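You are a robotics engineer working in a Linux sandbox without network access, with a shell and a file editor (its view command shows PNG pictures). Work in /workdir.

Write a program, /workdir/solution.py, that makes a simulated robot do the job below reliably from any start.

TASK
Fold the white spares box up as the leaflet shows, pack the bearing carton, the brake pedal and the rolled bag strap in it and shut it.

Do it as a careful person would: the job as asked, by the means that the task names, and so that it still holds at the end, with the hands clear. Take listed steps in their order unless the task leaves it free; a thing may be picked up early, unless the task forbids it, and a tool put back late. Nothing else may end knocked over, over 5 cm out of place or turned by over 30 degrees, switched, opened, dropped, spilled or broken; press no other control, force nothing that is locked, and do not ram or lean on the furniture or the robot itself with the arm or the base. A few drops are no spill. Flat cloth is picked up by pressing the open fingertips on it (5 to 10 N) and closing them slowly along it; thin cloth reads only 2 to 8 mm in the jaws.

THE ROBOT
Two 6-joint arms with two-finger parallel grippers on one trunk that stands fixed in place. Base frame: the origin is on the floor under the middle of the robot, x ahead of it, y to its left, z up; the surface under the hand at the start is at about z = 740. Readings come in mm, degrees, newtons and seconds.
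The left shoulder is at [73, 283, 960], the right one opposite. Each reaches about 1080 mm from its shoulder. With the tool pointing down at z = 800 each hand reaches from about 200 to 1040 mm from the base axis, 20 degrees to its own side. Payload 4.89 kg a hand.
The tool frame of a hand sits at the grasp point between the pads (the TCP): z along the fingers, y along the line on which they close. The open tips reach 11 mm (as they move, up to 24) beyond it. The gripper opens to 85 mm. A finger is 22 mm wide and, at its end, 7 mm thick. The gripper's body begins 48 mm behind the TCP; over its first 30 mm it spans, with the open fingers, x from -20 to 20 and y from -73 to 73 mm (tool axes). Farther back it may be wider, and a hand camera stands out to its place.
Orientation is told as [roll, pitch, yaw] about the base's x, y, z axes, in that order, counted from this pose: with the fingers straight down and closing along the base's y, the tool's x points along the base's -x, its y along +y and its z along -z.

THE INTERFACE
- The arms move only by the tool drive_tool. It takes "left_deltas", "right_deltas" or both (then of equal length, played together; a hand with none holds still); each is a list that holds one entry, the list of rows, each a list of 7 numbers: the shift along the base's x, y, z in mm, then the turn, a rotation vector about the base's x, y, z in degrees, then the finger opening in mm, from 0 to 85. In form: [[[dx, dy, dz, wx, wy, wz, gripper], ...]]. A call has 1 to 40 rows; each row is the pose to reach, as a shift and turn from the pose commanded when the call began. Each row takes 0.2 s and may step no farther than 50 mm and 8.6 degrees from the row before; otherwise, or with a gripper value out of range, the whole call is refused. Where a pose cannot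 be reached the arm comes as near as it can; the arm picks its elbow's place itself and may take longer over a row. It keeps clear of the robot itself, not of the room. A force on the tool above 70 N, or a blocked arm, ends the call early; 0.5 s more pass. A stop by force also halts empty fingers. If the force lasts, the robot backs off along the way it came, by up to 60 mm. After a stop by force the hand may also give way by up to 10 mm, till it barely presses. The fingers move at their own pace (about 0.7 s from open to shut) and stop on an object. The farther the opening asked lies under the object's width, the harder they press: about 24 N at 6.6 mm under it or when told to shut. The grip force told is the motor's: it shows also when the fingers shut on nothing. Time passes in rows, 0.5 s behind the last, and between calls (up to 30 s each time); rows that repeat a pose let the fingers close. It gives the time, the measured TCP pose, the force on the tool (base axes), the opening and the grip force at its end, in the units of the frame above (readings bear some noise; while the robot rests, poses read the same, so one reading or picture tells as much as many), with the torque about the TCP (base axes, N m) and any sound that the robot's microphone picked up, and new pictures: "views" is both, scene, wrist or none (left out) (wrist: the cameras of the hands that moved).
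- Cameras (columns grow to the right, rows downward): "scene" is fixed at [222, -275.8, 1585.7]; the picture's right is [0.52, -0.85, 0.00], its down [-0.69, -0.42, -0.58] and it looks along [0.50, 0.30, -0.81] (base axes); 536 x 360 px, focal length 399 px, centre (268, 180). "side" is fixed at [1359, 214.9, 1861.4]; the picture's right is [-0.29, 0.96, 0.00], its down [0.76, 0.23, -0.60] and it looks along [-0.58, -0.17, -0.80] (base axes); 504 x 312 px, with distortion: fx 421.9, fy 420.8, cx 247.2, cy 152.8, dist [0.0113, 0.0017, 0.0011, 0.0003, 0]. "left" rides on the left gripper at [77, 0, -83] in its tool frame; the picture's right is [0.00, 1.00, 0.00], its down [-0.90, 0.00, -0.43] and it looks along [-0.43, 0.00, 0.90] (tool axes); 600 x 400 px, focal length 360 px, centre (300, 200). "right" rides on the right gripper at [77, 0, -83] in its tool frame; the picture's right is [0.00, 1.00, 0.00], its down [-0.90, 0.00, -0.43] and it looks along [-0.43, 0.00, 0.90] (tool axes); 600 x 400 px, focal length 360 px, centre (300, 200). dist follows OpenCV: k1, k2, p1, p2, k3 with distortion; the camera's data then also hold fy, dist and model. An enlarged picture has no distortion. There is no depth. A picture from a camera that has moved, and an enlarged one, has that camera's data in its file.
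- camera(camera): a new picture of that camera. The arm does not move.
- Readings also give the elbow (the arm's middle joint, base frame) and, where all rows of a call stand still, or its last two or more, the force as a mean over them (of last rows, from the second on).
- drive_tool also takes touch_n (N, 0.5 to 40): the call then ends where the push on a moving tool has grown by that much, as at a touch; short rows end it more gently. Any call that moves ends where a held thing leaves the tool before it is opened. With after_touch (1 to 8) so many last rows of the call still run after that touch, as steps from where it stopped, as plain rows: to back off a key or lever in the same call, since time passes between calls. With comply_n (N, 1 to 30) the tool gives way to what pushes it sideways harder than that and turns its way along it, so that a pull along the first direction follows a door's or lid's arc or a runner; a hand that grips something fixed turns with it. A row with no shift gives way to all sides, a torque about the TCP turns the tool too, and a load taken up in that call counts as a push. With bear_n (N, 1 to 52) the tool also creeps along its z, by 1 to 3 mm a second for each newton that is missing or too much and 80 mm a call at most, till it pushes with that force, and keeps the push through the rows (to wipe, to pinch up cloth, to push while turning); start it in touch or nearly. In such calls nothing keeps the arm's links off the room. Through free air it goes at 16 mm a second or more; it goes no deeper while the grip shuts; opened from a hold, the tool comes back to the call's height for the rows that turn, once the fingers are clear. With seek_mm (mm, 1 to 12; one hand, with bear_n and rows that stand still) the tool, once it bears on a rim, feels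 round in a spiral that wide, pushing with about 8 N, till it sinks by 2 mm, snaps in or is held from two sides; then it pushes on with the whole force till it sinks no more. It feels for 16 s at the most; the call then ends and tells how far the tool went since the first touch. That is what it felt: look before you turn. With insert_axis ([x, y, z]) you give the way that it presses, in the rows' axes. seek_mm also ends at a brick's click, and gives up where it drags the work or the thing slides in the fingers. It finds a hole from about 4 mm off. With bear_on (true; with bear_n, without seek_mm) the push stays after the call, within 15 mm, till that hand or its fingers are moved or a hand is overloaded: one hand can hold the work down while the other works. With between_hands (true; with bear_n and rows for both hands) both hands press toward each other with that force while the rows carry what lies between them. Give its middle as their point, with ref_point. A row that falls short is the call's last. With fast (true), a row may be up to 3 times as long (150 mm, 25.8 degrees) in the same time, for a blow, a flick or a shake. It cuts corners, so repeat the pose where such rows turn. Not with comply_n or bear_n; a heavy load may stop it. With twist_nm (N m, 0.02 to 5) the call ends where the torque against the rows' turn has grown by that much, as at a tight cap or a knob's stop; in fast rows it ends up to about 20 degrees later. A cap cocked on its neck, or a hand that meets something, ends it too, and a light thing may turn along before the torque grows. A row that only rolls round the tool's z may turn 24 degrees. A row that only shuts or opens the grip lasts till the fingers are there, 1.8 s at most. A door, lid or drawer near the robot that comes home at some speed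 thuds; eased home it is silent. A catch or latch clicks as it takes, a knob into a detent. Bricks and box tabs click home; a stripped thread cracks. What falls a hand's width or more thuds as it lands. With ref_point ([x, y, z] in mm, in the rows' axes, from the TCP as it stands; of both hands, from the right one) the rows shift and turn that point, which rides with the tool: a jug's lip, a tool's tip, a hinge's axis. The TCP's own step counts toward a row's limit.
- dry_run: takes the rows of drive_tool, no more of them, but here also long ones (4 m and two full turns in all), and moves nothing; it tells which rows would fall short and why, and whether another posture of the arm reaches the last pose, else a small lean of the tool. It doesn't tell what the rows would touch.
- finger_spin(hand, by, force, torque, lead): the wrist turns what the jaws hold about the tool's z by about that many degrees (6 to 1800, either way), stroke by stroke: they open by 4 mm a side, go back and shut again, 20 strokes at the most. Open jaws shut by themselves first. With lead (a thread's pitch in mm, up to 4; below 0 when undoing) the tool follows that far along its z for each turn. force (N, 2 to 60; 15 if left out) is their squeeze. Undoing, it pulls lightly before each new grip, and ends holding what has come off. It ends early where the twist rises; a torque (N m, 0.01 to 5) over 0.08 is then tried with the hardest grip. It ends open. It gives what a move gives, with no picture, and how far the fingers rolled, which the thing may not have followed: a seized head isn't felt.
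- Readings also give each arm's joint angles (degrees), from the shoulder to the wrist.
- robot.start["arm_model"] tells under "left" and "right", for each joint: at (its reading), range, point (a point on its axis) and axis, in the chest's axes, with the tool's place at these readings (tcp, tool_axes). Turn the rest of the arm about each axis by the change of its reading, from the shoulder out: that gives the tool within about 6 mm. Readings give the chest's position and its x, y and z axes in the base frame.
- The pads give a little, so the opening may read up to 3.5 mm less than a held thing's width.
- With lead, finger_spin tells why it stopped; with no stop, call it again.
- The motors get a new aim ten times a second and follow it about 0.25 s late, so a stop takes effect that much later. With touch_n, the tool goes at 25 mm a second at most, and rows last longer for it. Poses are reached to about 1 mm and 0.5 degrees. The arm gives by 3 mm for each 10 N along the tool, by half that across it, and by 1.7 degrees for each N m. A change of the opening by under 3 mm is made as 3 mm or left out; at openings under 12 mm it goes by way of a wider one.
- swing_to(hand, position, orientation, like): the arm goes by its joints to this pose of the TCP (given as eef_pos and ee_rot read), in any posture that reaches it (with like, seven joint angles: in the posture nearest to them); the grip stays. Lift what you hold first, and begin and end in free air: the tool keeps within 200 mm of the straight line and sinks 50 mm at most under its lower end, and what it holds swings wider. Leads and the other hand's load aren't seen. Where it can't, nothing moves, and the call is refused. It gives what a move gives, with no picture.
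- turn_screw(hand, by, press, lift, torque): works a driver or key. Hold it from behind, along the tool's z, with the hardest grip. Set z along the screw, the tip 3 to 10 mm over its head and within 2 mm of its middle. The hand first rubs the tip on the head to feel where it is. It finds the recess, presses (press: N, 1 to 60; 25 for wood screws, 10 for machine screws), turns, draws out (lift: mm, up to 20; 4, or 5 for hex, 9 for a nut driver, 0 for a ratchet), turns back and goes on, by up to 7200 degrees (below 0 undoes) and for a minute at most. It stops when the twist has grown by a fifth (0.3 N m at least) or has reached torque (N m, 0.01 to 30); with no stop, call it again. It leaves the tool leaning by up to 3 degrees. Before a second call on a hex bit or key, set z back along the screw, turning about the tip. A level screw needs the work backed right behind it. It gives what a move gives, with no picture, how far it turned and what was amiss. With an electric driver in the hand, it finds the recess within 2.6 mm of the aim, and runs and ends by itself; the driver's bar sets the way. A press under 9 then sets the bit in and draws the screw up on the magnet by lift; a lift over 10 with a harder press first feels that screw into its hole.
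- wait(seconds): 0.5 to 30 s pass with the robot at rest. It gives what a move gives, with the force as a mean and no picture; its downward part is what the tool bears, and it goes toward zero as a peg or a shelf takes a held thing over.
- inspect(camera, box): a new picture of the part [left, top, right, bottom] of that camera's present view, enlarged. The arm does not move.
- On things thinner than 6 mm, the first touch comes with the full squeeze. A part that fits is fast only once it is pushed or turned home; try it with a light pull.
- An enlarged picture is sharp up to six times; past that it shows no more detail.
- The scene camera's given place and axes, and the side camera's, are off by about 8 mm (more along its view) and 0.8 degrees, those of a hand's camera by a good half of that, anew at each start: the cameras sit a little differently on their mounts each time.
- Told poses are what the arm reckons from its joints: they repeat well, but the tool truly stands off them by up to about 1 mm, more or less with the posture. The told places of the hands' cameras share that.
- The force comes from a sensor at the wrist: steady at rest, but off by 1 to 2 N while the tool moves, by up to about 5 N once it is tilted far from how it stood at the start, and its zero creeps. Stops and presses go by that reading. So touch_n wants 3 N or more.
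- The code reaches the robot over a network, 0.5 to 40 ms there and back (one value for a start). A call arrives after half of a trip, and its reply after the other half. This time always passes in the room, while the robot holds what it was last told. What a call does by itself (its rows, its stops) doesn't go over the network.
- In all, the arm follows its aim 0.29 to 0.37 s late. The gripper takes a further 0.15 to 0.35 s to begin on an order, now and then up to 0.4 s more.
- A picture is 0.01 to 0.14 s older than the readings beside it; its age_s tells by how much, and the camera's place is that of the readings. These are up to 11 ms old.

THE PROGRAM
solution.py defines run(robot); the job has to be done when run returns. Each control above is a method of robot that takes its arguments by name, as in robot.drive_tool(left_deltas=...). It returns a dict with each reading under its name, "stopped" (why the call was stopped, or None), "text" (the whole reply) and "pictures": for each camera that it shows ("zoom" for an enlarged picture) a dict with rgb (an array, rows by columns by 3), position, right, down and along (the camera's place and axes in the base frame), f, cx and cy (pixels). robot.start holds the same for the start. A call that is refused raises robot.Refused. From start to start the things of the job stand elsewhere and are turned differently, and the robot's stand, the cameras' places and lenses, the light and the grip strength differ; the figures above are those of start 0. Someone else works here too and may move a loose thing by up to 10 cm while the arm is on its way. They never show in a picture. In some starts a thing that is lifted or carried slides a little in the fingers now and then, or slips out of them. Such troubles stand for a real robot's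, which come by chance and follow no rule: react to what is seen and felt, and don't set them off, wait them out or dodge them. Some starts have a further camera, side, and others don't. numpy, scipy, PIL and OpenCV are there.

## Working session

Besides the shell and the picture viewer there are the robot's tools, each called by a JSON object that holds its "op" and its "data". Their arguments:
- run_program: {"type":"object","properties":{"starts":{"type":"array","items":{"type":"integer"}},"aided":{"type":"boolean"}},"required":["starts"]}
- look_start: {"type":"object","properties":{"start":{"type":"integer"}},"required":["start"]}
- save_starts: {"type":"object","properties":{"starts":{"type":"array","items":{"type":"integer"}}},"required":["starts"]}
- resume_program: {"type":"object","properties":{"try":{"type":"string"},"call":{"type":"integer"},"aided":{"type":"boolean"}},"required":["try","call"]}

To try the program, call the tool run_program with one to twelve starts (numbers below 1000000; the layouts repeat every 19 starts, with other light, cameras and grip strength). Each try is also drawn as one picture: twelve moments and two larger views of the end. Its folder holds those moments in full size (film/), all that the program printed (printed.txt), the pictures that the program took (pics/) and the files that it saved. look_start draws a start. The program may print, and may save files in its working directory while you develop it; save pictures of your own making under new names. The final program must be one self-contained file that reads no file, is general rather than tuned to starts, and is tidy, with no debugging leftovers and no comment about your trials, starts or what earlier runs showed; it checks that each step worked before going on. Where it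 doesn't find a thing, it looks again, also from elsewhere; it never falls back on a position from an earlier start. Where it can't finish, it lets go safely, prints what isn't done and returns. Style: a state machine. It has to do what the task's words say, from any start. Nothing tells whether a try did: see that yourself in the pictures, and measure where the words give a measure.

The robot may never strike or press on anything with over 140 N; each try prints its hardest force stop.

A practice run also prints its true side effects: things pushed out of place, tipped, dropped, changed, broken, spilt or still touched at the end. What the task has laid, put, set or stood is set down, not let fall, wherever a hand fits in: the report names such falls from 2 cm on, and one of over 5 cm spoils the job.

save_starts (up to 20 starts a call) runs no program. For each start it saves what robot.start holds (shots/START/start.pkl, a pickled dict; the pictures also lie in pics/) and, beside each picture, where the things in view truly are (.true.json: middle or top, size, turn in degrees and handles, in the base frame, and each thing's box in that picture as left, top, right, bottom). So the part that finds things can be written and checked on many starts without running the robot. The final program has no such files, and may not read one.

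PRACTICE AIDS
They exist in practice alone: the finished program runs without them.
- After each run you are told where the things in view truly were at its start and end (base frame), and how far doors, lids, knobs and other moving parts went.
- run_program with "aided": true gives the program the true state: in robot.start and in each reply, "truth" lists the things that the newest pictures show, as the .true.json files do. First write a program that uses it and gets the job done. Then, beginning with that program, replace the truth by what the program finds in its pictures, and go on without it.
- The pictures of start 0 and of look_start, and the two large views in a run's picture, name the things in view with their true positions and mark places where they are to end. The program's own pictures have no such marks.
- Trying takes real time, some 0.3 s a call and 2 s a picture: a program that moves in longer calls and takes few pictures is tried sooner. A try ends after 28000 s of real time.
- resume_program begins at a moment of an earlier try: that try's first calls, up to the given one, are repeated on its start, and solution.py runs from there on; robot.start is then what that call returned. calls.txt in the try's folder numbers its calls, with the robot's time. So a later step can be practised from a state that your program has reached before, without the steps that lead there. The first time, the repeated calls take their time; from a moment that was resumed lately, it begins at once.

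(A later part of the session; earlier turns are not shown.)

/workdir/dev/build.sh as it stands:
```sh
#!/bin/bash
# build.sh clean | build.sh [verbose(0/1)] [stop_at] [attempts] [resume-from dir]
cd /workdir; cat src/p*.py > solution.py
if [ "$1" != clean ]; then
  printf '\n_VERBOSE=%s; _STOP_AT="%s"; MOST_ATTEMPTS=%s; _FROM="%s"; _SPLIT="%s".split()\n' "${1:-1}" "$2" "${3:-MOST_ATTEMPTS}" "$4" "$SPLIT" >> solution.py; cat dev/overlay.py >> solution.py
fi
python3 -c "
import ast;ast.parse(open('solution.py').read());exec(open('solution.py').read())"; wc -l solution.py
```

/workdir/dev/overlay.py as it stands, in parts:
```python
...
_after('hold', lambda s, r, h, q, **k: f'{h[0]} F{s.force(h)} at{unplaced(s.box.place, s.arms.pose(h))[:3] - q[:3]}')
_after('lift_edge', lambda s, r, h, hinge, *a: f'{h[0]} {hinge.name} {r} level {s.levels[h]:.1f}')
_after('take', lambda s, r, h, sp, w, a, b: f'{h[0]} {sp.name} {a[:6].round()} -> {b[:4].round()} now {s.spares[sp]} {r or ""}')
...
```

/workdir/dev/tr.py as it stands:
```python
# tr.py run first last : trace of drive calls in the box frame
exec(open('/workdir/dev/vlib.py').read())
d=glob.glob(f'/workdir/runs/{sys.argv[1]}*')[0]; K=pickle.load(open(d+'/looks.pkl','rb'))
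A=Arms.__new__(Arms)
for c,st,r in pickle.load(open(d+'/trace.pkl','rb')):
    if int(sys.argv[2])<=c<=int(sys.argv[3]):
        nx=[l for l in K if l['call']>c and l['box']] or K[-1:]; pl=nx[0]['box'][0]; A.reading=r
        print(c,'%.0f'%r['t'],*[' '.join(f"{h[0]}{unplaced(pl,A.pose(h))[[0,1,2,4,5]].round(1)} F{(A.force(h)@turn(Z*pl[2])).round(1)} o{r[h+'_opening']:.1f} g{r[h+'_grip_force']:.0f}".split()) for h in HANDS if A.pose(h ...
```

{"op": "resume_program", "data": {"try": "runs/035_start5", "call": 169, "aided": true}}

```text
start 5: the program crashed; ended at 430 s after 31 calls; force stops 0; side effects: spares front is still touched; picture: runs/037_start5/film.png
truly, at the start (base frame, mm): white spares box middle [597.0, 135.0, 742.0], turned -41.0 degrees; bearing carton middle [718.0, -36.0, 749.0], turned 81.0 degrees; white spares box inside top [598.0, 136.0, 743.0], turned -41.0 degrees; brake pedal middle [602.0, -117.0, 748.0], turned 123.0 degrees; rolled bag strap middle [786.0, 32.0, 749.0], turned -47.0 degrees; white spares box left lid wing middle [635.0, 335.0, 742.0], turned to 0.0 degrees (shut 90.0, open 0.0); white spares box lid flap middle [763.0, 325.0, 742.0], turned to -0.0 degrees (shut 90.0, open 0.0); white spares box left back ear middle [569.0, 276.0, 742.0], turned to 0.0 degrees (shut 90.0, open 0.0); white spares box right front ear middle [622.0, -9.0, 742.0], turned to -0.0 degrees (shut 90.0, open 0.0); white spares box lid middle [711.0, 265.0, 742.0], turned to 0.1 degrees (shut 90.0, open 0.0); white spares box back wall middle [655.0, 202.0, 742.0], turned to -0.0 degrees (shut 90.0, open 0.0); box leaflet middle [899.0, -93.0, 873.0], turned -142.0 degrees; white spares box inner wall middle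 [504.0, 29.0, 742.0], turned to 0.0 degrees (shut 90.0, open 0.0); white spares box wall top middle [521.0, 48.0, 742.0], turned to 0.0 degrees (shut 90.0, open 0.0); white spares box left side middle [511.0, 210.0, 742.0], turned to -0.0 degrees (shut 90.0, open 0.0); white spares box right side middle [683.0, 59.0, 742.0], turned to -0.0 degrees (shut 90.0, open 0.0)
truly, at the end (base frame, mm): white spares box middle [538.0, 141.0, 743.0], turned -55.0 degrees; bearing carton middle [718.0, -36.0, 749.0], turned 81.0 degrees; white spares box inside top [539.0, 141.0, 744.0], turned -55.0 degrees; brake pedal middle [616.0, -200.0, 748.0], turned 120.0 degrees; rolled bag strap middle [786.0, 32.0, 749.0], turned -47.0 degrees; white spares box front wall middle [465.0, 89.0, 741.0], turned to 1.5 degrees (shut 90.0, open 0.0); white spares box wall top middle [443.0, 74.0, 742.0], turned to 12.3 degrees (shut 90.0, open 0.0); white spares box inner wall middle [423.0, 60.0, 747.0], turned to -1.1 degrees (shut 90.0, open 0.0); white spares box left front ear middle [444.0, 154.0, 766.0], turned to 79.3 degrees (shut 90.0, open 0.0); white spares box right front ear middle [519.0, 48.0, 766.0], turned to 79.5 degrees (shut 90.0, open 0.0); white spares box left side middle [484.0, 216.0, 766.0], turned to 86.3 degrees (shut 90.0, open 0.0); white spares box right side middle [591.0, 64.0, 766.0], turned to 85.9 degrees (shut 90.0, open 0.0); white spares box left back ear middle [554.0, 235.0, 769.0], turned to 79.6 degrees (shut 90.0, open 0.0); white spares box right back ear middle [632.0, 123.0, 769.0], turned to 80.2 degrees (shut 90.0, open 0.0); white spares box back wall middle [611.0, 192.0, 745.0], turned to -0.6 degrees (shut 90.0, open 0.0); white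 spares box lid middle [679.0, 240.0, 746.0], turned to -0.0 degrees (shut 90.0, open 0.0)
truly, parts that move: white spares box left lid wing turns from 90 (shut) to 0 (open) degrees: 0 at the start, 0 to 0 on the way, 0 at the end; white spares box lid flap turns from 90 (shut) to 0 (open) degrees: -0 at the start, -0 to -0 on the way, -0 at the end; white spares box left back ear turns from 90 (shut) to 0 (open) degrees: 0 at the start, 0 to 79.6 on the way, 79.6 at the end; white spares box right front ear turns from 90 (shut) to 0 (open) degrees: -0 at the start, -0 to 79.5 on the way, 79.5 at the end; white spares box lid turns from 90 (shut) to 0 (open) degrees: 0.1 at the start, -0 to 0.1 on the way, -0 at the end; white spares box back wall turns from 90 (shut) to 0 (open) degrees: -0 at the start, -0.6 to -0 on the way, -0.6 at the end; white spares box inner wall turns from 90 (shut) to 0 (open) degrees: 0 at the start, -1.1 to 14.5 on the way, -1.1 at the end; white spares box wall top turns from 90 (shut) to 0 (open) degrees: 0 at the start, 0 to 36.3 on the way, 12.3 at the end
Traceback (most recent call last):
  File "solution.py", line 1757, in run
    try: _run(_Robot(robot))
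         ~~~~^^^^^^^^^^^^^^^
  File "solution.py", line 1639, in run
    state, troubled = getattr(job, state)(), False
                      ~~~~~~~~~~~~~~~~~~~^^
  File "solution.py", line 1729, in g
    r = f(s)
  File "solution.py", line 1414, in front
    self.crease_top()
    ~~~~~~~~~~~~~~~^^
  File "solution.py", line 1437, in crease_top
    if self.box.folds["wall top"] < 12 and not self.lift_edge("right", TOP_OF_FRONT, 360, 55, 15, preload=7):
                                               ~~~~~~~~~~~~~~^^^^^^^^^^^^^^^^^^^^^^^^^^^^^^^^^^^^^^^^^^^^^^^
  File "solution.py", line 1717, in g
    finally: print(_t(), name, text(s, r, *a, **k))
                               ~~~~^^^^^^^^^^^^^^^
TypeError: <lambda>() got an unexpected keyword argument 'preload'
```

```bash
cd /workdir && sed -i "s/lambda s, r, h, hinge, \*a: /lambda s, r, h, hinge, *a, **k: /" dev/overlay.py && sed -i 's/360, 55, 15, preload=7/360, 65, 18, preload=7/' src/p8_job.py && python3 dev/tr.py 037 185 200 r | cut -c1-150 | awk 'NR<7||NR%2==0'; SPLIT="crease_top" dev/build.sh 1 "" 1 035_start5
```

```text
185 415 r[ 1.6 -174.9 4.6 -0.1 -0.1] F[-0.5 0.3 0.3] o0.0 g31  lfe79 ls86 rfe80 rs86
186 417 r[ 1.2 -174.5 0. -0.1 -0.2] F[-0.4 1. 6.2] o0.0 g30  lfe79 ls86 rfe80 rs86
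187 418 r[ 0.9 -166. -0.2 0. 0.4] F[ -0.6 -10.8 8.6] o0.0 g31  lfe79 ls86 rfe80 rs86
188 419 r[ 0.9 -166. -0.2 -0.1 0.6] F[ -1. -12.2 9. ] o0.0 g31  lfe79 ls86 rfe80 rs86
189 420 r[ 1.2 -165.3 0.8 -0.1 0.6] F[ -1.5 -10.2 -0.2] o0.0 g30  lfe79 ls86 rfe80 rs86
190 421 r[ 1.1 -165.4 5. -0.1 -2.2] F[-0.8 -5.7 -0.3] o0.0 g30  iw3 lfe79 ls86 rfe80 rs86 wt4
192 423 r[ 1.3 -164. 12. -0.1 -4.8] F[-0.6 -7.1 0.5] o0.0 g30  iw6 lfe79 ls86 rfe80 rs86 wt7
194 424 r[ 0.9 -161. 19.8 0. -7.4] F[-1.5 -8.2 1.7] o0.0 g31  fw3 iw10 lfe79 ls86 rfe80 rs86 wt11
196 426 r[ 1.3 -157. 26.4 0. -10. ] F[ -1.1 -10.2 3. ] o0.0 g30  fw4 iw14 lfe79 ls86 rfe80 rs86 wt16
198 428 r[ 1.1 -150.8 32.8 0.1 -13. ] F[-1.3 -8. 4.3] o0.0 g31  iw14 lfe79 ls86 rfe80 rs86 wt31
200 430 r[ 1. -151.3 44.7 0.2 -14.9] F[-0.2 1. 1. ] o0.0 g30  lfe79 ls86 rfe80 rs86 wt12
1760 solution.py
```

{"op": "resume_program", "data": {"try": "runs/035_start5", "call": 169, "aided": true}}

```text
start 5: the program ran to its end; ended at 984 s after 255 calls; force stops 0; side effects: none; picture: runs/038_start5/film.png
truly, at the start (base frame, mm): white spares box middle [597.0, 135.0, 742.0], turned -41.0 degrees; bearing carton middle [718.0, -36.0, 749.0], turned 81.0 degrees; white spares box inside top [598.0, 136.0, 743.0], turned -41.0 degrees; brake pedal middle [602.0, -117.0, 748.0], turned 123.0 degrees; rolled bag strap middle [786.0, 32.0, 749.0], turned -47.0 degrees; white spares box left lid wing middle [635.0, 335.0, 742.0], turned to 0.0 degrees (shut 90.0, open 0.0); white spares box lid flap middle [763.0, 325.0, 742.0], turned to -0.0 degrees (shut 90.0, open 0.0); white spares box left back ear middle [569.0, 276.0, 742.0], turned to 0.0 degrees (shut 90.0, open 0.0); white spares box right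 front ear middle [622.0, -9.0, 742.0], turned to -0.0 degrees (shut 90.0, open 0.0); white spares box lid middle [711.0, 265.0, 742.0], turned to 0.1 degrees (shut 90.0, open 0.0); white spares box back wall middle [655.0, 202.0, 742.0], turned to -0.0 degrees (shut 90.0, open 0.0); box leaflet middle [899.0, -93.0, 873.0], turned -142.0 degrees; white spares box inner wall middle [504.0, 29.0, 742.0], turned to 0.0 degrees (shut 90.0, open 0.0); white spares box wall top middle [521.0, 48.0, 742.0], turned to 0.0 degrees (shut 90.0, open 0.0); white spares box left side middle [511.0, 210.0, 742.0], turned to -0.0 degrees (shut 90.0, open 0.0); white spares box right side middle [683.0, 59.0, 742.0], turned to -0.0 degrees (shut 90.0, open 0.0)
truly, at the end (base frame, mm): white spares box middle [530.0, 139.0, 741.0], turned -55.0 degrees; bearing carton middle [565.0, 100.0, 752.0], turned 36.0 degrees; white spares box inside top [531.0, 140.0, 743.0], turned -55.0 degrees; brake pedal middle [535.0, 140.0, 751.0], turned 36.0 degrees; rolled bag strap middle [505.0, 182.0, 752.0], turned -42.0 degrees; white spares box left lid wing middle [484.0, 211.0, 770.0], turned to 98.3 degrees (shut 90.0, open 0.0); white spares box left side middle [477.0, 214.0, 764.0], turned to 90.0 degrees (shut 90.0, open 0.0); white spares box left back ear middle [543.0, 230.0, 764.0], turned to 89.4 degrees (shut 90.0, open 0.0); white spares box lid middle [535.0, 143.0, 787.0], turned to 92.3 degrees (shut 90.0, open 0.0); white spares box left front ear middle [441.0, 154.0, 764.0], turned to 89.6 degrees (shut 90.0, open 0.0); white spares box back wall middle [585.0, 178.0, 764.0], turned to 87.2 degrees (shut 90.0, open 0.0); white spares box wall top middle [478.0, 103.0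, 787.0], turned to 87.7 degrees (shut 90.0, open 0.0); white spares box lid flap middle [484.0, 107.0, 769.0], turned to 87.1 degrees (shut 90.0, open 0.0); white spares box inner wall middle [481.0, 105.0, 765.0], turned to 91.4 degrees (shut 90.0, open 0.0); white spares box front wall middle [475.0, 101.0, 764.0], turned to 89.3 degrees (shut 90.0, open 0.0); white spares box right back ear middle [620.0, 121.0, 764.0], turned to 89.3 degrees (shut 90.0, open 0.0)
truly, parts that move: white spares box left lid wing turns from 90 (shut) to 0 (open) degrees: 0 at the start, 0 to 164.9 on the way, 98.3 at the end; white spares box lid flap turns from 90 (shut) to 0 (open) degrees: -0 at the start, -0 to 105.1 on the way, 87.1 at the end; white spares box left back ear turns from 90 (shut) to 0 (open) degrees: 0 at the start, 0 to 90.1 on the way, 89.4 at the end; white spares box right front ear turns from 90 (shut) to 0 (open) degrees: -0 at the start, -0 to 90.9 on the way, 89.6 at the end; white spares box lid turns from 90 (shut) to 0 (open) degrees: 0.1 at the start, -0.6 to 92.3 on the way, 92.3 at the end; white spares box back wall turns from 90 (shut) to 0 (open) degrees: -0 at the start, -1.5 to 90.6 on the way, 87.2 at the end; white spares box inner wall turns from 90 (shut) to 0 (open) degrees: 0 at the start, -0.9 to 108.7 on the way, 91.4 at the end; white spares box wall top turns from 90 (shut) to 0 (open) degrees: 0 at the start, -0.1 to 98 on the way, 87.7 at the end
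[424 984] The box is folded, packed and shut.
```

```bash
cd /workdir && python3 dev/tr.py 038 190 232 r | cut -c1-150 | sed 's/lfe[0-9]* //; s/rs[0-9]* //'
```

```text
190 424 r[ -0.5 -143.7 50. 0.1 -18.1] F[-0.7 1.6 1.4] o0.0 g30  ls86 rfe80 wt19
191 425 r[ -0.7 -163.7 50.4 -0.1 -44.9] F[-0.4 2.7 3. ] o36.5 g0  ls86 rfe80 wt19
192 428 r[ -0.1 -139.6 16.5 -0.2 -44.9] F[-0.4 2.5 3.1] o36.5 g0  ls86 rfe80 wt19
193 430 r[ -0.6 -126. 25.3 -0.1 -44.9] F[-1.3 0.9 1.5] o36.5 g1  fw2 iw3 ls86 rfe80 wt28
194 431 r[ 0. -114.7 26.5 -0.1 -44.9] F[-1.1 -0.1 2.3] o36.5 g1  fw4 iw6 ls86 rfe80 wt33
195 433 r[ -0.4 -110.1 29.4 0.1 -44.7] F[ 0.3 -3.6 2.3] o37.2 g3  fw7 iw6 ls86 rfe80 wt34
196 434 r[ -0.1 -105.2 31. 0.1 -44.4] F[-0.5 -6.4 2.9] o37.2 g4  fw11 iw5 ls86 rfe80 wt37
197 435 r[ 0.1 -113.8 26.4 0.1 -45. ] F[-0.3 2. 1.8] o36.5 g0  fw7 iw4 ls86 rfe80 wt30
198 436 r[ -0.5 -157. 40.3 0.2 -45. ] F[-0.6 2. 3. ] o36.5 g0  ls86 rfe80 wt20
199 438 r[ -0.3 -185.3 88.9 -0. -0.2] F[-0.6 0.8 -1. ] o0.0 g30  ls86 rfe79 wt20
200 441  ls86 rfe79 wt20
201 443  ls86 rfe79 wt20
204 445  ls86 rfe79 wt20
205 448 stopped in row 14 (left hand): ls86 rfe79 wt20
206 450  ls86 rfe79 wt20
207 451  ls86 rfe79 wt20
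208 453  ls86 rfe79 wt20
211 456 r[ -0.5 -160.5 89.4 0.1 -45.2] F[-0.1 2.1 2.9] o35.5 g0  ls86 rfe79 wt20
212 457 r[ -0.4 -163.8 50.4 0.1 -45.2] F[-0.1 2.6 3.6] o35.5 g0  ls86 rfe79 wt20
213 459 r[ -0. -139.2 16.5 0.1 -45.1] F[-0.7 2.1 2.3] o35.5 g0  ls86 rfe79 wt20
214 466 r[ -0.4 -26.8 72.6 0. -20.8] F[-1.6 0.4 4.2] o36.0 g0  fw80 iw10 ls84 rfe88 wt57
216 475 r[ -0.6 -137.2 87.9 0. -45.1] F[-0.1 2.4 2.4] o35.5 g0  fw44 ls84 rfe80 wt31
217 477 r[ -0.6 -129.1 43.9 0. -49.9] F[-0.9 1.9 3.2] o38.8 g0  fw44 ls84 rfe80 wt31
218 480 r[ -0.1 -79.3 62.4 0.1 -49.9] F[-0.6 0.9 3.2] o38.8 g0  fw74 iw2 ls83 rfe87 wt37
219 485 r[ -0.5 -52.1 29. 0.3 -28.2] F[-1.1 3.5 7.4] o35.2 g3  fw89 iw12 ls90 rfe90 wt98
220 488 r[ -0.7 -54.9 13.4 -0. 0.6] F[-1.7 1.9 3.7] o27.5 g2  fw89 iw53 ls90 rfe90 wt98
222 506 r[ -0.2 -63.5 13.6 0. 0. ] F[1.2 1.6 2. ] o9.2 g37  fw90 iw109 ls90 rfe90 wt72
223 509 r[ -0.3 -63.4 13.4 -0.2 -0. ] F[ 1.4 -6.6 33.5] o9.2 g37  fw90 iw107 ls90 rfe90 wt73
224 510 r[ -0.3 -63.4 13.3 -0.2 -0. ] F[ 0.1 -0.1 11.5] o9.2 g37  fw90 iw106 ls90 rfe90 wt74
225 513 r[ -0.5 -63.5 12.7 -0.2 -0. ] F[-0.7 0. -0.2] o36.0 g0  fw90 iw102 ls90 rfe90 wt77
226 514 r[ -0.3 -64.2 79.5 -0.2 -0.1] F[-0.8 0.2 -0.2] o36.0 g0  fw90 iw101 ls90 rfe90 wt78
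227 519 r[ -0.2 -63.7 79.2 -0.2 -0. ] F[-0.8 0.8 -0.9] o36.0 g0  fw90 iw101 ls90 rfe90 wt78
228 521 r[ 0.2 -62.9 52.7 -0.2 -0. ] F[-0.9 0.3 0.2] o0.0 g29  fw90 iw101 ls90 rfe90 wt78
229 524 r[ 0. -61. 47.6 -0.3 -0.4] F[ 3.2 -2. 23.6] o0.0 g28  fw91 iw90 ls90 rfe90 wt90
230 525  fw89 iw90 ls90 rfe90 wt90
```

```bash
cd /workdir; ls; ls src dev; wc -l src/*; cat dev/build.sh; ls runs | tail -20
```

```text
dev
pics
runs
shots
solution.py
src
start0
tmp
dev:
build.sh
core.py
e1.py
e2.py
e3.py
e4.py
e5.py
e6.py
e7.py
ed.py
fake.py
last.sh
maps.py
mk.sh
mont.py
old
ops.py
overlay.py
reh.sh
rehearse.py
s1.py
t1.py
t2.py
t3.py
t4.py
t5.py
t6.py
tr.py
util.py
vlib.py

src:
p1_basics.py
p2_box.py
p3_vision.py
p4_table.py
p5_arms.py
p6_paths.py
p7_worker.py
p8_job.py
  187 src/p1_basics.py
  117 src/p2_box.py
  160 src/p3_vision.py
  163 src/p4_table.py
  104 src/p5_arms.py
  247 src/p6_paths.py
  270 src/p7_worker.py
  402 src/p8_job.py
 1650 total
#!/bin/bash
# build.sh clean | build.sh [verbose(0/1)] [stop_at] [attempts] [resume-from dir]
cd /workdir; cat src/p*.py > solution.py
if [ "$1" != clean ]; then
  printf '\n_VERBOSE=%s; _STOP_AT="%s"; MOST_ATTEMPTS=%s; _FROM="%s"; _SPLIT="%s".split()\n' "${1:-1}" "$2" "${3:-MOST_ATTEMPTS}" "$4" "$SPLIT" >> solution.py; cat dev/overlay.py >> solution.py
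fi
python3 -c "
import ast;ast.parse(open('solution.py').read());exec(open('solution.py').read())"; wc -l solution.py
027_start2
027_start4
027_start9
028_start1
029_start1
030_start1
031_start1
032_start1
033_start0
033_start13
033_start2
033_start5
034_start0
035_start13
035_start2
035_start4
035_start5
036_start5
037_start5
038_start5
```

```bash
cd /workdir; cat src/p8_job.py
```

```text
# ---------------------------------------------------------------- the job

EARS = {sign: {f"{side} back ear": 1, f"{side} front ear": -1} for sign, side in SIDE_NAME.items()}
TRAY_CREASES = "front wall", "wall top", "inner wall", "left side", "right side", "left front ear", "right front ear"
LID_CREASES = "back wall", "lid", "flap", "left wing", "right wing", "left back ear", "right back ear"
INSIDE = vec(78, 48)
SIDE_STANDS, EAR_STANDS, WING_STANDS = 86, 62, 89


def in_zone(zone, place):
    return map_value(np.float32(zone), put(place, np.zeros(3))) > 0.5


class Job(Worker):
    """The steps of the job. Each checks its own result and returns the name of the next."""

    def survey(self):
        """Finds the blank, the spares and the free table, and trues up the hand cameras on the blank."""
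        views = [view for number in range(len(OVERVIEWS)) for view in self.overview(number)]
        for view in views:
            self.box = search_box(view, Box((680, 50, 0)), 280, np.arange(-235, 125, 4))
            self.box = fit_box([view], self.box, reaches=(16, 10, 6, 4, 3))
            if evidence(view, self.box, 3)[1].sum() > 280:
                break
        else:
            raise Trouble("the flat box was not found")
        self.whites = {hand: card_colour([view for view in views if view.hand == hand], self.box) for hand in HANDS}
        self.find_spares([spare for spare in SPARES if not self.sight(spare, views)])
        self.table = Table(views, self.box, self.spares)
        for hand in HANDS:
            self.rest(OTHER[hand])
            views += self.calibrate(hand, [view for view in views if view.hand == hand])
        self.rest(*HANDS)
        for spare in SPARES:
            self.sight(spare, views, 30)
        self.table = Table(views, self.box, self.spares)
        self.site = choose_site(self.table)
        return "first_side"

    def calibrate(self, hand, earlier):
        """Fits a camera's mount to views of the blank from all round, and returns the new views."""
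        views, middle = [], put(self.box.place, BLANK_MIDDLE)
        for camera, height in ((90, 300), (150, 380), (210, 260), (270, 300))[::1 if hand == "left" else -1]:
            poses = (viewing(middle, height + extra, camera + swing, tilt)
                     for extra, swing, tilt in itertools.product((0, 80, 160), (0, 25, -25), (22, 32, 12)))
            for q in itertools.islice((q for q in poses if margin(self.table, hand, [q]) > 10), 1):
                self.travel(hand, q)
                views.append(self.look(hand))
        self.box = fit_box(earlier + views, self.box, mounts=[self.mounts[hand]], reaches=(16, 10, 6, 4, 3, 2))
        if len(views) < 2 or min(support(view, self.box) for view in views) < FOUND:
            raise Trouble(f"the {hand} camera's views of the blank do not agree")
        self.whites[hand] = card_colour(views, self.box)
        return views

    def clear(self, zone):
        """Parks the spares that lie in a zone."""
        for spare in SPARES:
            if in_zone(zone, self.spares[spare]):
                self.park(spare, zone)
        self.rest(*HANDS)

    def swept(self, places):
        """The part of the table that the blank covers at these places."""
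        outline = Box((0, 0, 0)).points("corners") - Z * TABLE_Z
        return np.any([footprint(put(place, outline), 50) for place in places], 0)

    def first_side(self):
        """Folds one side where the blank lies, so that there is a wall to slide it by."""
        options = []
        for sign in [sign for sign in SIDES if self.box.folds[SIDES[sign].name] > 25] or SIDES:
            fold, slide = plan_first_side(self.table, self.box.place, sign), plan_slide(self.table, self.box.place, self.site, sign)
            options.append((min(fold[0], slide[0]), sign, fold, slide))
        room, sign, fold, slide = max(options, key=lambda option: option[0])
        if room < 0:
            return "drag"
        _, worker, camera, hold = fold
        self.clear(self.swept(slide[3]) | footprint(put(self.box.place, WORK_AREA), 60))
        self.hold(OTHER[worker], hold)
        self.fold(worker, SIDES[sign], camera, 165, 35, 30, SIDE_STANDS, EARS[sign])
        self.rest(*HANDS)
        return "slide"

    def drag(self):
        """Draws a blank that lies too awkwardly for any fold toward the site, under one fingertip."""
        shift = put(self.site, BLANK_MIDDLE) - put(self.box.place, BLANK_MIDDLE)
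        shift *= min(1, 80 / max(1, length(shift)))
        self.clear(self.swept([self.box.place, self.box.place + shift]))
        holds = [(hand, holding(0, 50, local_camera(hand, self.box.place, toward - self.box.place[2]), lean))
                 for hand in HANDS for toward in (150, 210) for lean in (0, HOLD_LEAN)]
        hand, q = max(holds, key=lambda hold: min(30, margin(self.table, hold[0], [placed(self.box.place, hold[1])])))
        self.hold(hand, q, press=4)
        self.arms.go({hand: [shifted(self.arms.aims[hand], shift)]}, 8)
        self.box = self.box.but(place=self.box.place + shift)
        self.rest(hand)
        self.find_box()
        self.rest(*HANDS)
        return "first_side"

    def slide(self):
        """Slides the blank by its standing side to where both arms reach it well."""
        sign = max(SIDES, key=lambda sign: self.box.folds[SIDES[sign].name])
        room, hand, camera, places = plan_slide(self.table, self.box.place, self.site, sign)
        if room < -8:
            raise Trouble("there is no room to slide the blank")
        self.clear(self.swept(places))
        grip = on_side(sign, camera, 44)
        self.approach(hand, grip)
        self.pinch(hand, grip)
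        error = self.box.place - places[0]
        places = [place + error * share for place, share in zip(places, np.linspace(1, 0, len(places)))]
        self.arms.go({hand: [placed(place, shifted(grip, opening=0)) for place in places]}, 15, 4)
        self.box = self.box.but(place=self.site)
        self.move(hand, [grip], settle=2)
        self.approach(hand, grip, height=220)
        if not self.at_site():
            raise Trouble("the blank did not follow the hand")
        self.clear(footprint(put(self.site, self.work_area), 50))
        return "second_side"

    def at_site(self):
        return np.all(np.abs(self.box.place - self.site) < (20, 20, 6))

    def hold_for_side(self, sign):
        """Holds the base for work on a side, and returns the hand that is free for it."""
        worker = SIDE_NAME[sign]
        self.rest(worker)
        self.hold(OTHER[worker], holding(-25 * sign, 0, 270 - 90 * sign))
        return worker

    def second_side(self):
        sign = min(SIDES, key=lambda sign: self.box.folds[SIDES[sign].name])
        self.fold(self.hold_for_side(sign), SIDES[sign], 270, 165, 35, 30, SIDE_STANDS, EARS[sign])
        self.rest(*HANDS)
        return "ears"

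    def ears(self):
        for sign in SIDES:
            hand, camera = self.hold_for_side(sign), 270 + 90 * sign
            above = pose((sign * SIDE_X, 0, 0), camera)
            for extra in (0, 8, 16):
                self.approach(hand, above, dict.fromkeys(EARS[sign], (-55, 100)), 170)
                ears = {name: end for name, end in EARS[sign].items() if self.box.folds[name] < EAR_STANDS}
                if not ears:
                    break
                for name, end in ears.items():
                    self.turn_ear(hand, sign, end, camera, self.box.folds[name] - 14, 155 + extra)
                    self.box = self.box.but({name: 79})
            else:
                raise Trouble("an ear does not stay folded")
        self.rest(*HANDS)
        return "front"

    def turn_ear(self, hand, sign, end, camera, start, top):
        q = behind_ear(sign, end, camera, start)
        self.move(hand, [at_height(q, 80), q], 40)
        self.move(hand, [behind_ear(sign, end, camera, angle) for angle in np.linspace(start, top, 19)], settle=1)
        back = [behind_ear(sign, end, camera, angle) for angle in np.linspace(top, 65, 7)]
        self.move(hand, back + [at_height(back[-1], 80)], 20)

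    def front(self):
        """Raises the front wall and rolls the wall top and the inner wall over the ears."""
        above = pose((0, -150, 0), 360)
        self.approach("right", above, {"front wall": (0, 95), "wall top": (0, 70)}, 170)
        if self.box.folds["front wall"] < 15 and self.box.folds["wall top"] < 22:
            self.crease_top()
        self.hold("left", holding(0, 35, 90), press=14)
        self.approach("right", above, height=170)
        self.move("right", [pose((0, -160, 90), 360, -90, 45, 36)])
        if self.box.folds["front wall"] < 15:
            self.raise_front()
        self.roll_front()
        self.rest("left")
        self.move("right", [pose((0, -62, 80), 360), pose((0, -62, 54), 360)])
        self.move("right", [pose((0, -62, 38), 360)], 2, settle=2)
        self.box = self.box.but(dict.fromkeys(TRAY_CREASES, LOCKED))
        self.approach("right", pose((0, -110, 0), 360), {"front wall": (40, 95)}, 200)
        if self.box.folds["front wall"] < 82:
            raise Trouble("the tabs did not stay in their slots")
        self.box = self.box.but({"front wall": LOCKED})
        return "gather"

    def crease_top(self):
        """Breaks in the crease of the wall top; else all the bending would go to the inner wall's, close by."""
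        aside = pose((0, -230, 170), 360)
        self.move("right", [aside])
        self.hold("left", holding(0, -77, 90))
        self.approach("right", TOP_OF_FRONT.at_edge(360, TOP_OF_FRONT.depth + 7))
        if self.box.folds["wall top"] < 12 and not self.lift_edge("right", TOP_OF_FRONT, 360, 65, 18, preload=7):
            raise Trouble("the edge of the inner wall slid off the fingertip")
        self.scoop()
        arc = [scooping(angle, radius, 45, TOP_CREASE) for angle, radius in ((25, 30), (42, 21), (60, 19), (78, 19))]
        self.move("right", arc, 4, settle=2, limit=28)
        self.move("right", [arc[1], scooping(25, 65, 45, TOP_CREASE), pose((0, -185, 90), 360), aside], 20)
        self.box = self.box.but({"wall top": 30})

    def scoop(self):
        """Slips the lower finger under the inner wall's raised edge."""
        start = scooping(0, 110, 45)
        self.move("right", [standing(start, 35)])
        self.move("right", [standing(start, 1), standing(scooping(0, 86, 45), 1)], 8)

    def raise_front(self):
        self.scoop()
        arc = [scooping(angle, 83 - angle / 8, 45 - 0.3 * max(0, angle - 30)) for angle in range(10, 111, 10)]
        self.move("right", arc, 6)
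        self.arms.wait(5)
        self.move("right", [scooping(80, 73, 30), scooping(60, 76, 35), scooping(45, 85, 40), scooping(42, 112, 45)], 12)
        self.box = self.box.but({"front wall": 45, "wall top": 33})

    def roll_front(self):
        self.move("right", [pushing(38, 108), pushing(40, 95), pushing(50, 78)], 12)
        self.move("right", [pushing(angle, 78) for angle in range(60, 91, 10)], 6)
        self.move("right", [rolling(80, 45, 3, 32, 44), rolling(78, 70, 3, 28, 30), rolling(76, 90, 3, 24, 25),
                            rolling(76, 105, 3, 22, 22), rolling(89, 95, 5, 22, 21), rolling(89, 96, 20, 25, 19)], 3)
        self.move("right", [rolling(90, 98, 40, 31, 15), rolling(90, 98, 56, 38, 11)], 2, 3)
        self.arms.wait(15)
        self.box = self.box.but({"front wall": 51, "wall top": 54, "inner wall": 32})
        self.move("right", [pose((0, -EAR_Y, 14), 360)], 2, 3, settle=4)
        for height in (18, 22, 26, 30):
            if self.arms.opening("right") > 11:
                self.move("right", [pose((0, -EAR_Y, height), 360)], 2, settle=2)
        if not 6 < self.arms.opening("right") <= 11:
            raise Trouble("the inner wall did not swing in")
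        self.move("right", [pose((0, -EAR_Y, 0), 360)], 1.5, settle=2)
        self.move("right", [pose((0, -EAR_Y, 10), 360)], 3)
        self.move("right", [pose((0, -EAR_Y, 10), 360, opening=36)], settle=2)
        self.rise("right")

    def gather(self):
        """Brings the spares that lie behind the lid or far off beside the tray, while the lid is still flat."""
        self.work_area = LID_AREA
        for spare in SPARES + SPARES:
            if not handy(self.site, put(self.spares[spare], np.zeros(3))):
                self.park(spare)
        self.rest("left")
        return "back_wall"

    def back_wall(self):
        """Creases the back wall by tipping the tray up while the lid is held flat."""
        self.hold("right", holding(30, 186, 360))
        self.box.lying = "back wall"
        for top in (93, 100, 100):
            tilt = self.look_at_tray()
            if tilt > 34:
                return "wings_and_flap"
            self.pinch("left", on_tray(tilt, 36))
            self.move("left", [on_tray(angle, 0) for angle in np.linspace(tilt, top, 24)])
            self.arms.wait(15)
            self.move("left", [on_tray(angle, 0) for angle in np.linspace(top, 47, 12)])
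            self.box = self.box.but({"back wall": 45})
            self.move("left", [on_tray(47, 36)], settle=2)
        raise Trouble("the back wall does not stay folded")

    def look_at_tray(self):
        """Brings the left hand above the left side and returns how far the tray is tipped."""
        above = pose(on_tray(self.box.folds["back wall"], 0)[:3], 90, opening=36)
        self.approach("left", above, {"back wall": (0, 70)}, 170)
        return self.box.folds["back wall"]

    def wings_and_flap(self):
        """With the box lying on its lid: the wings are bent to stand, the flap only so far that it will spring."""
        if self.here("right")[2] > 20:
            self.hold("right", holding(30, 186, 360))
        self.fold("left", WINGS[-1], 270, 168, 29, 25, WING_STANDS)
        self.fold("left", FLAP, 180, 104, 27, 0, 42)
        self.rest(*HANDS)
        self.hold("left", holding(-30, 186, 180))
        self.fold("right", WINGS[1], 270, 168, 29, 25, WING_STANDS)
        self.rest("right")
        return "stand_up"

    def stand_up(self):
        """Tips the tray back onto its base, which raises the lid."""
        if self.box.lying != "base":
            tilt = self.look_at_tray()
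            self.pinch("left", on_tray(tilt, 36))
            self.move("left", [on_tray(angle, 0) for angle in np.linspace(tilt, 0, 13)])
            self.box.lying = "base"
            self.move("left", [on_tray(0, 36)], settle=2)
        self.rest("left")
        self.look_inside()
        return "pack"

    def look_inside(self):
        self.approach("right", pose((0, -10, 0), 270, opening=85), {"back wall": (25, 70)}, 230)

    def packed(self, spare):
        corners = seen_from(self.box.place, put(self.spares[spare], spare.solid))
        return np.all(np.abs(corners[:, :2] - (0, 2)) < INSIDE + 1)

    def pack(self):
        for _ in range(3 * len(SPARES)):
            waiting = [spare for spare in SPARES if not self.packed(spare)]
            if not waiting:
                break
            spare = min(waiting, key=lambda spare: self.floor(self.spares[spare]) == 0)
            slots = [spare.slot] + [spare.slot * (0, 1, 1) + X * x for x in (0, -50, 50, -25, 25)]
            goals = [vec(*put(self.box.place, slot * (1, 1, 0))[:2], self.box.place[2] + slot[2]) for slot in slots]
            if not self.carry(spare, [goal for goal in goals if self.fits(spare, goal)], CARD, (0, 15)):
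                self.park(spare)
        self.rest("left")
        self.look_inside()
        view = self.look("right")
        for spare in SPARES:
            if not (self.sight(spare, [view], 30) and self.packed(spare)):
                raise Trouble(f"the {spare.name} is not in the box")
        return "shut"

    def fits(self, spare, goal):
        """Whether a spare at the goal keeps clear of the others."""
        own = seen_from(self.box.place, put(goal, spare.solid))
        others = [seen_from(self.box.place, put(place, other.solid))
                  for other, place in self.spares.items() if other is not spare]
        return all(max(*(own.min(0) - other.max(0)), *(other.min(0) - own.max(0))) > 4 for other in others)

    def shut(self):
        """The left hand brings the lid over; the right one folds the flap in behind the front wall and presses."""
        self.approach("right", pose((0, -40, 0), 360), {"back wall": (25, 95), "lid": (0, 60)}, 200)
        wall, lid = self.box.folds["back wall"], self.box.folds["back wall"] + self.box.folds["lid"]
        self.hold("right", holding(0, -62, 270, 35, WALL_HEIGHT + CARD), press=8)
        start = behind_lid(wall, lid, 123)
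        self.travel("left", placed(self.box.place, shifted(start, -25 * spoke(lid + 90))))
        self.move("left", [behind_lid(*angles) for angles in np.linspace((wall - 2, lid - 2), (90, max(lid, 90)), 11)], 10)
        over = [behind_lid(90, angle, 105 - 0.6 * (angle - 90)) for angle in np.linspace(max(lid, 90), 150, 13)]
        self.move("left", over[:-2], 10)
        self.box = self.box.but({"back wall": 52, "lid": 28})
        self.move("right", [shifted(self.here("right"), Z * 12), pose((0, -130, 70), 270, -90, 35), pose((0, -130, 130), 360, -90, 15, 48)])
        self.move("left", over[-2:], 10)
        self.move("right", [shifted(tucking(27, 55), Z * 30), tucking(27, 55)], 12)
        self.move("left", [shifted(self.here("left"), (0, 10, 15)), behind_box(85, 70), behind_box(85, 36), behind_box(67.5, 36)], 10)
        free = self.force("right")
        for q in [tucking(*angles) for angles in ((26, 70), (25, 90), (23, 108), (16, 106), (11.5, 103))] + [on_lid(11.5), on_lid(6), on_lid(1)]:
            self.move("right", [q], 3, 3, settle=1)
            if length(self.force("right") - free) > 16:
                raise Trouble("the lid does not go down freely")
        self.arms.wait(10)
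        self.rise("right", 100)
        self.move("left", [behind_box(85, 36)])
        self.rest("left")
        return "check_shut"

    def check_shut(self):
        self.arms.wait(10)
        self.box = self.box.but(dict.fromkeys(LID_CREASES, LOCKED))
        self.approach("right", pose((40, -60, 0), 360), {"lid": (30, 96), "back wall": (45, 93)}, 220)
        self.rest(*HANDS)
        return "done" if self.box.folds["back wall"] + self.box.folds["lid"] > 175 else "shut"

    def recover(self):
        """After trouble: lets go, and finds the box and the spares anew."""
        self.let_go()
        if self.site is not None:
            self.rest(*HANDS)
            self.find_box()
            views = self.overview(0)
            for spare in SPARES:
                self.sight(spare, views)
            self.rest(*HANDS)
            if self.box.lying == "base" and min(self.box.folds[side.name] for side in SIDES.values()) > 70 and not self.at_site():
                self.slide()


STILL_TO_DO = {
    "survey": "finding the box and the spares",
    "first_side": "folding the sides",
    "drag": "folding the sides",
    "slide": "folding the second side",
    "second_side": "folding the second side",
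    "ears": "folding the ears",
    "front": "folding the front wall",
    "gather": "folding the back wall",
    "back_wall": "folding the back wall",
    "wings_and_flap": "folding the lid's wings and flap",
    "stand_up": "standing the box on its base",
    "pack": "packing the spares",
    "shut": "shutting the lid",
    "check_shut": "shutting the lid",
}
MOST_ATTEMPTS = 5


def run(robot):
    job, state = Job(robot), "survey"
    attempts, troubled = dict.fromkeys(STILL_TO_DO, 0), False
    while state != "done" and attempts[state] < MOST_ATTEMPTS:
        attempts[state] += 1
        try:
            if troubled:
                job.recover()
            state, troubled = getattr(job, state)(), False
        except (Trouble, robot.Refused) as trouble:
            print(f"Trouble while {STILL_TO_DO[state]}: {trouble}.")
            troubled = True
    if state == "done":
        print("The box is folded, packed and shut.")
        return
    try:
        job.let_go()
    except (Trouble, robot.Refused) as trouble:
        print(f"Trouble while letting go: {trouble}.")
    print(f"Not done: {STILL_TO_DO[state]} and all that follows.")
```

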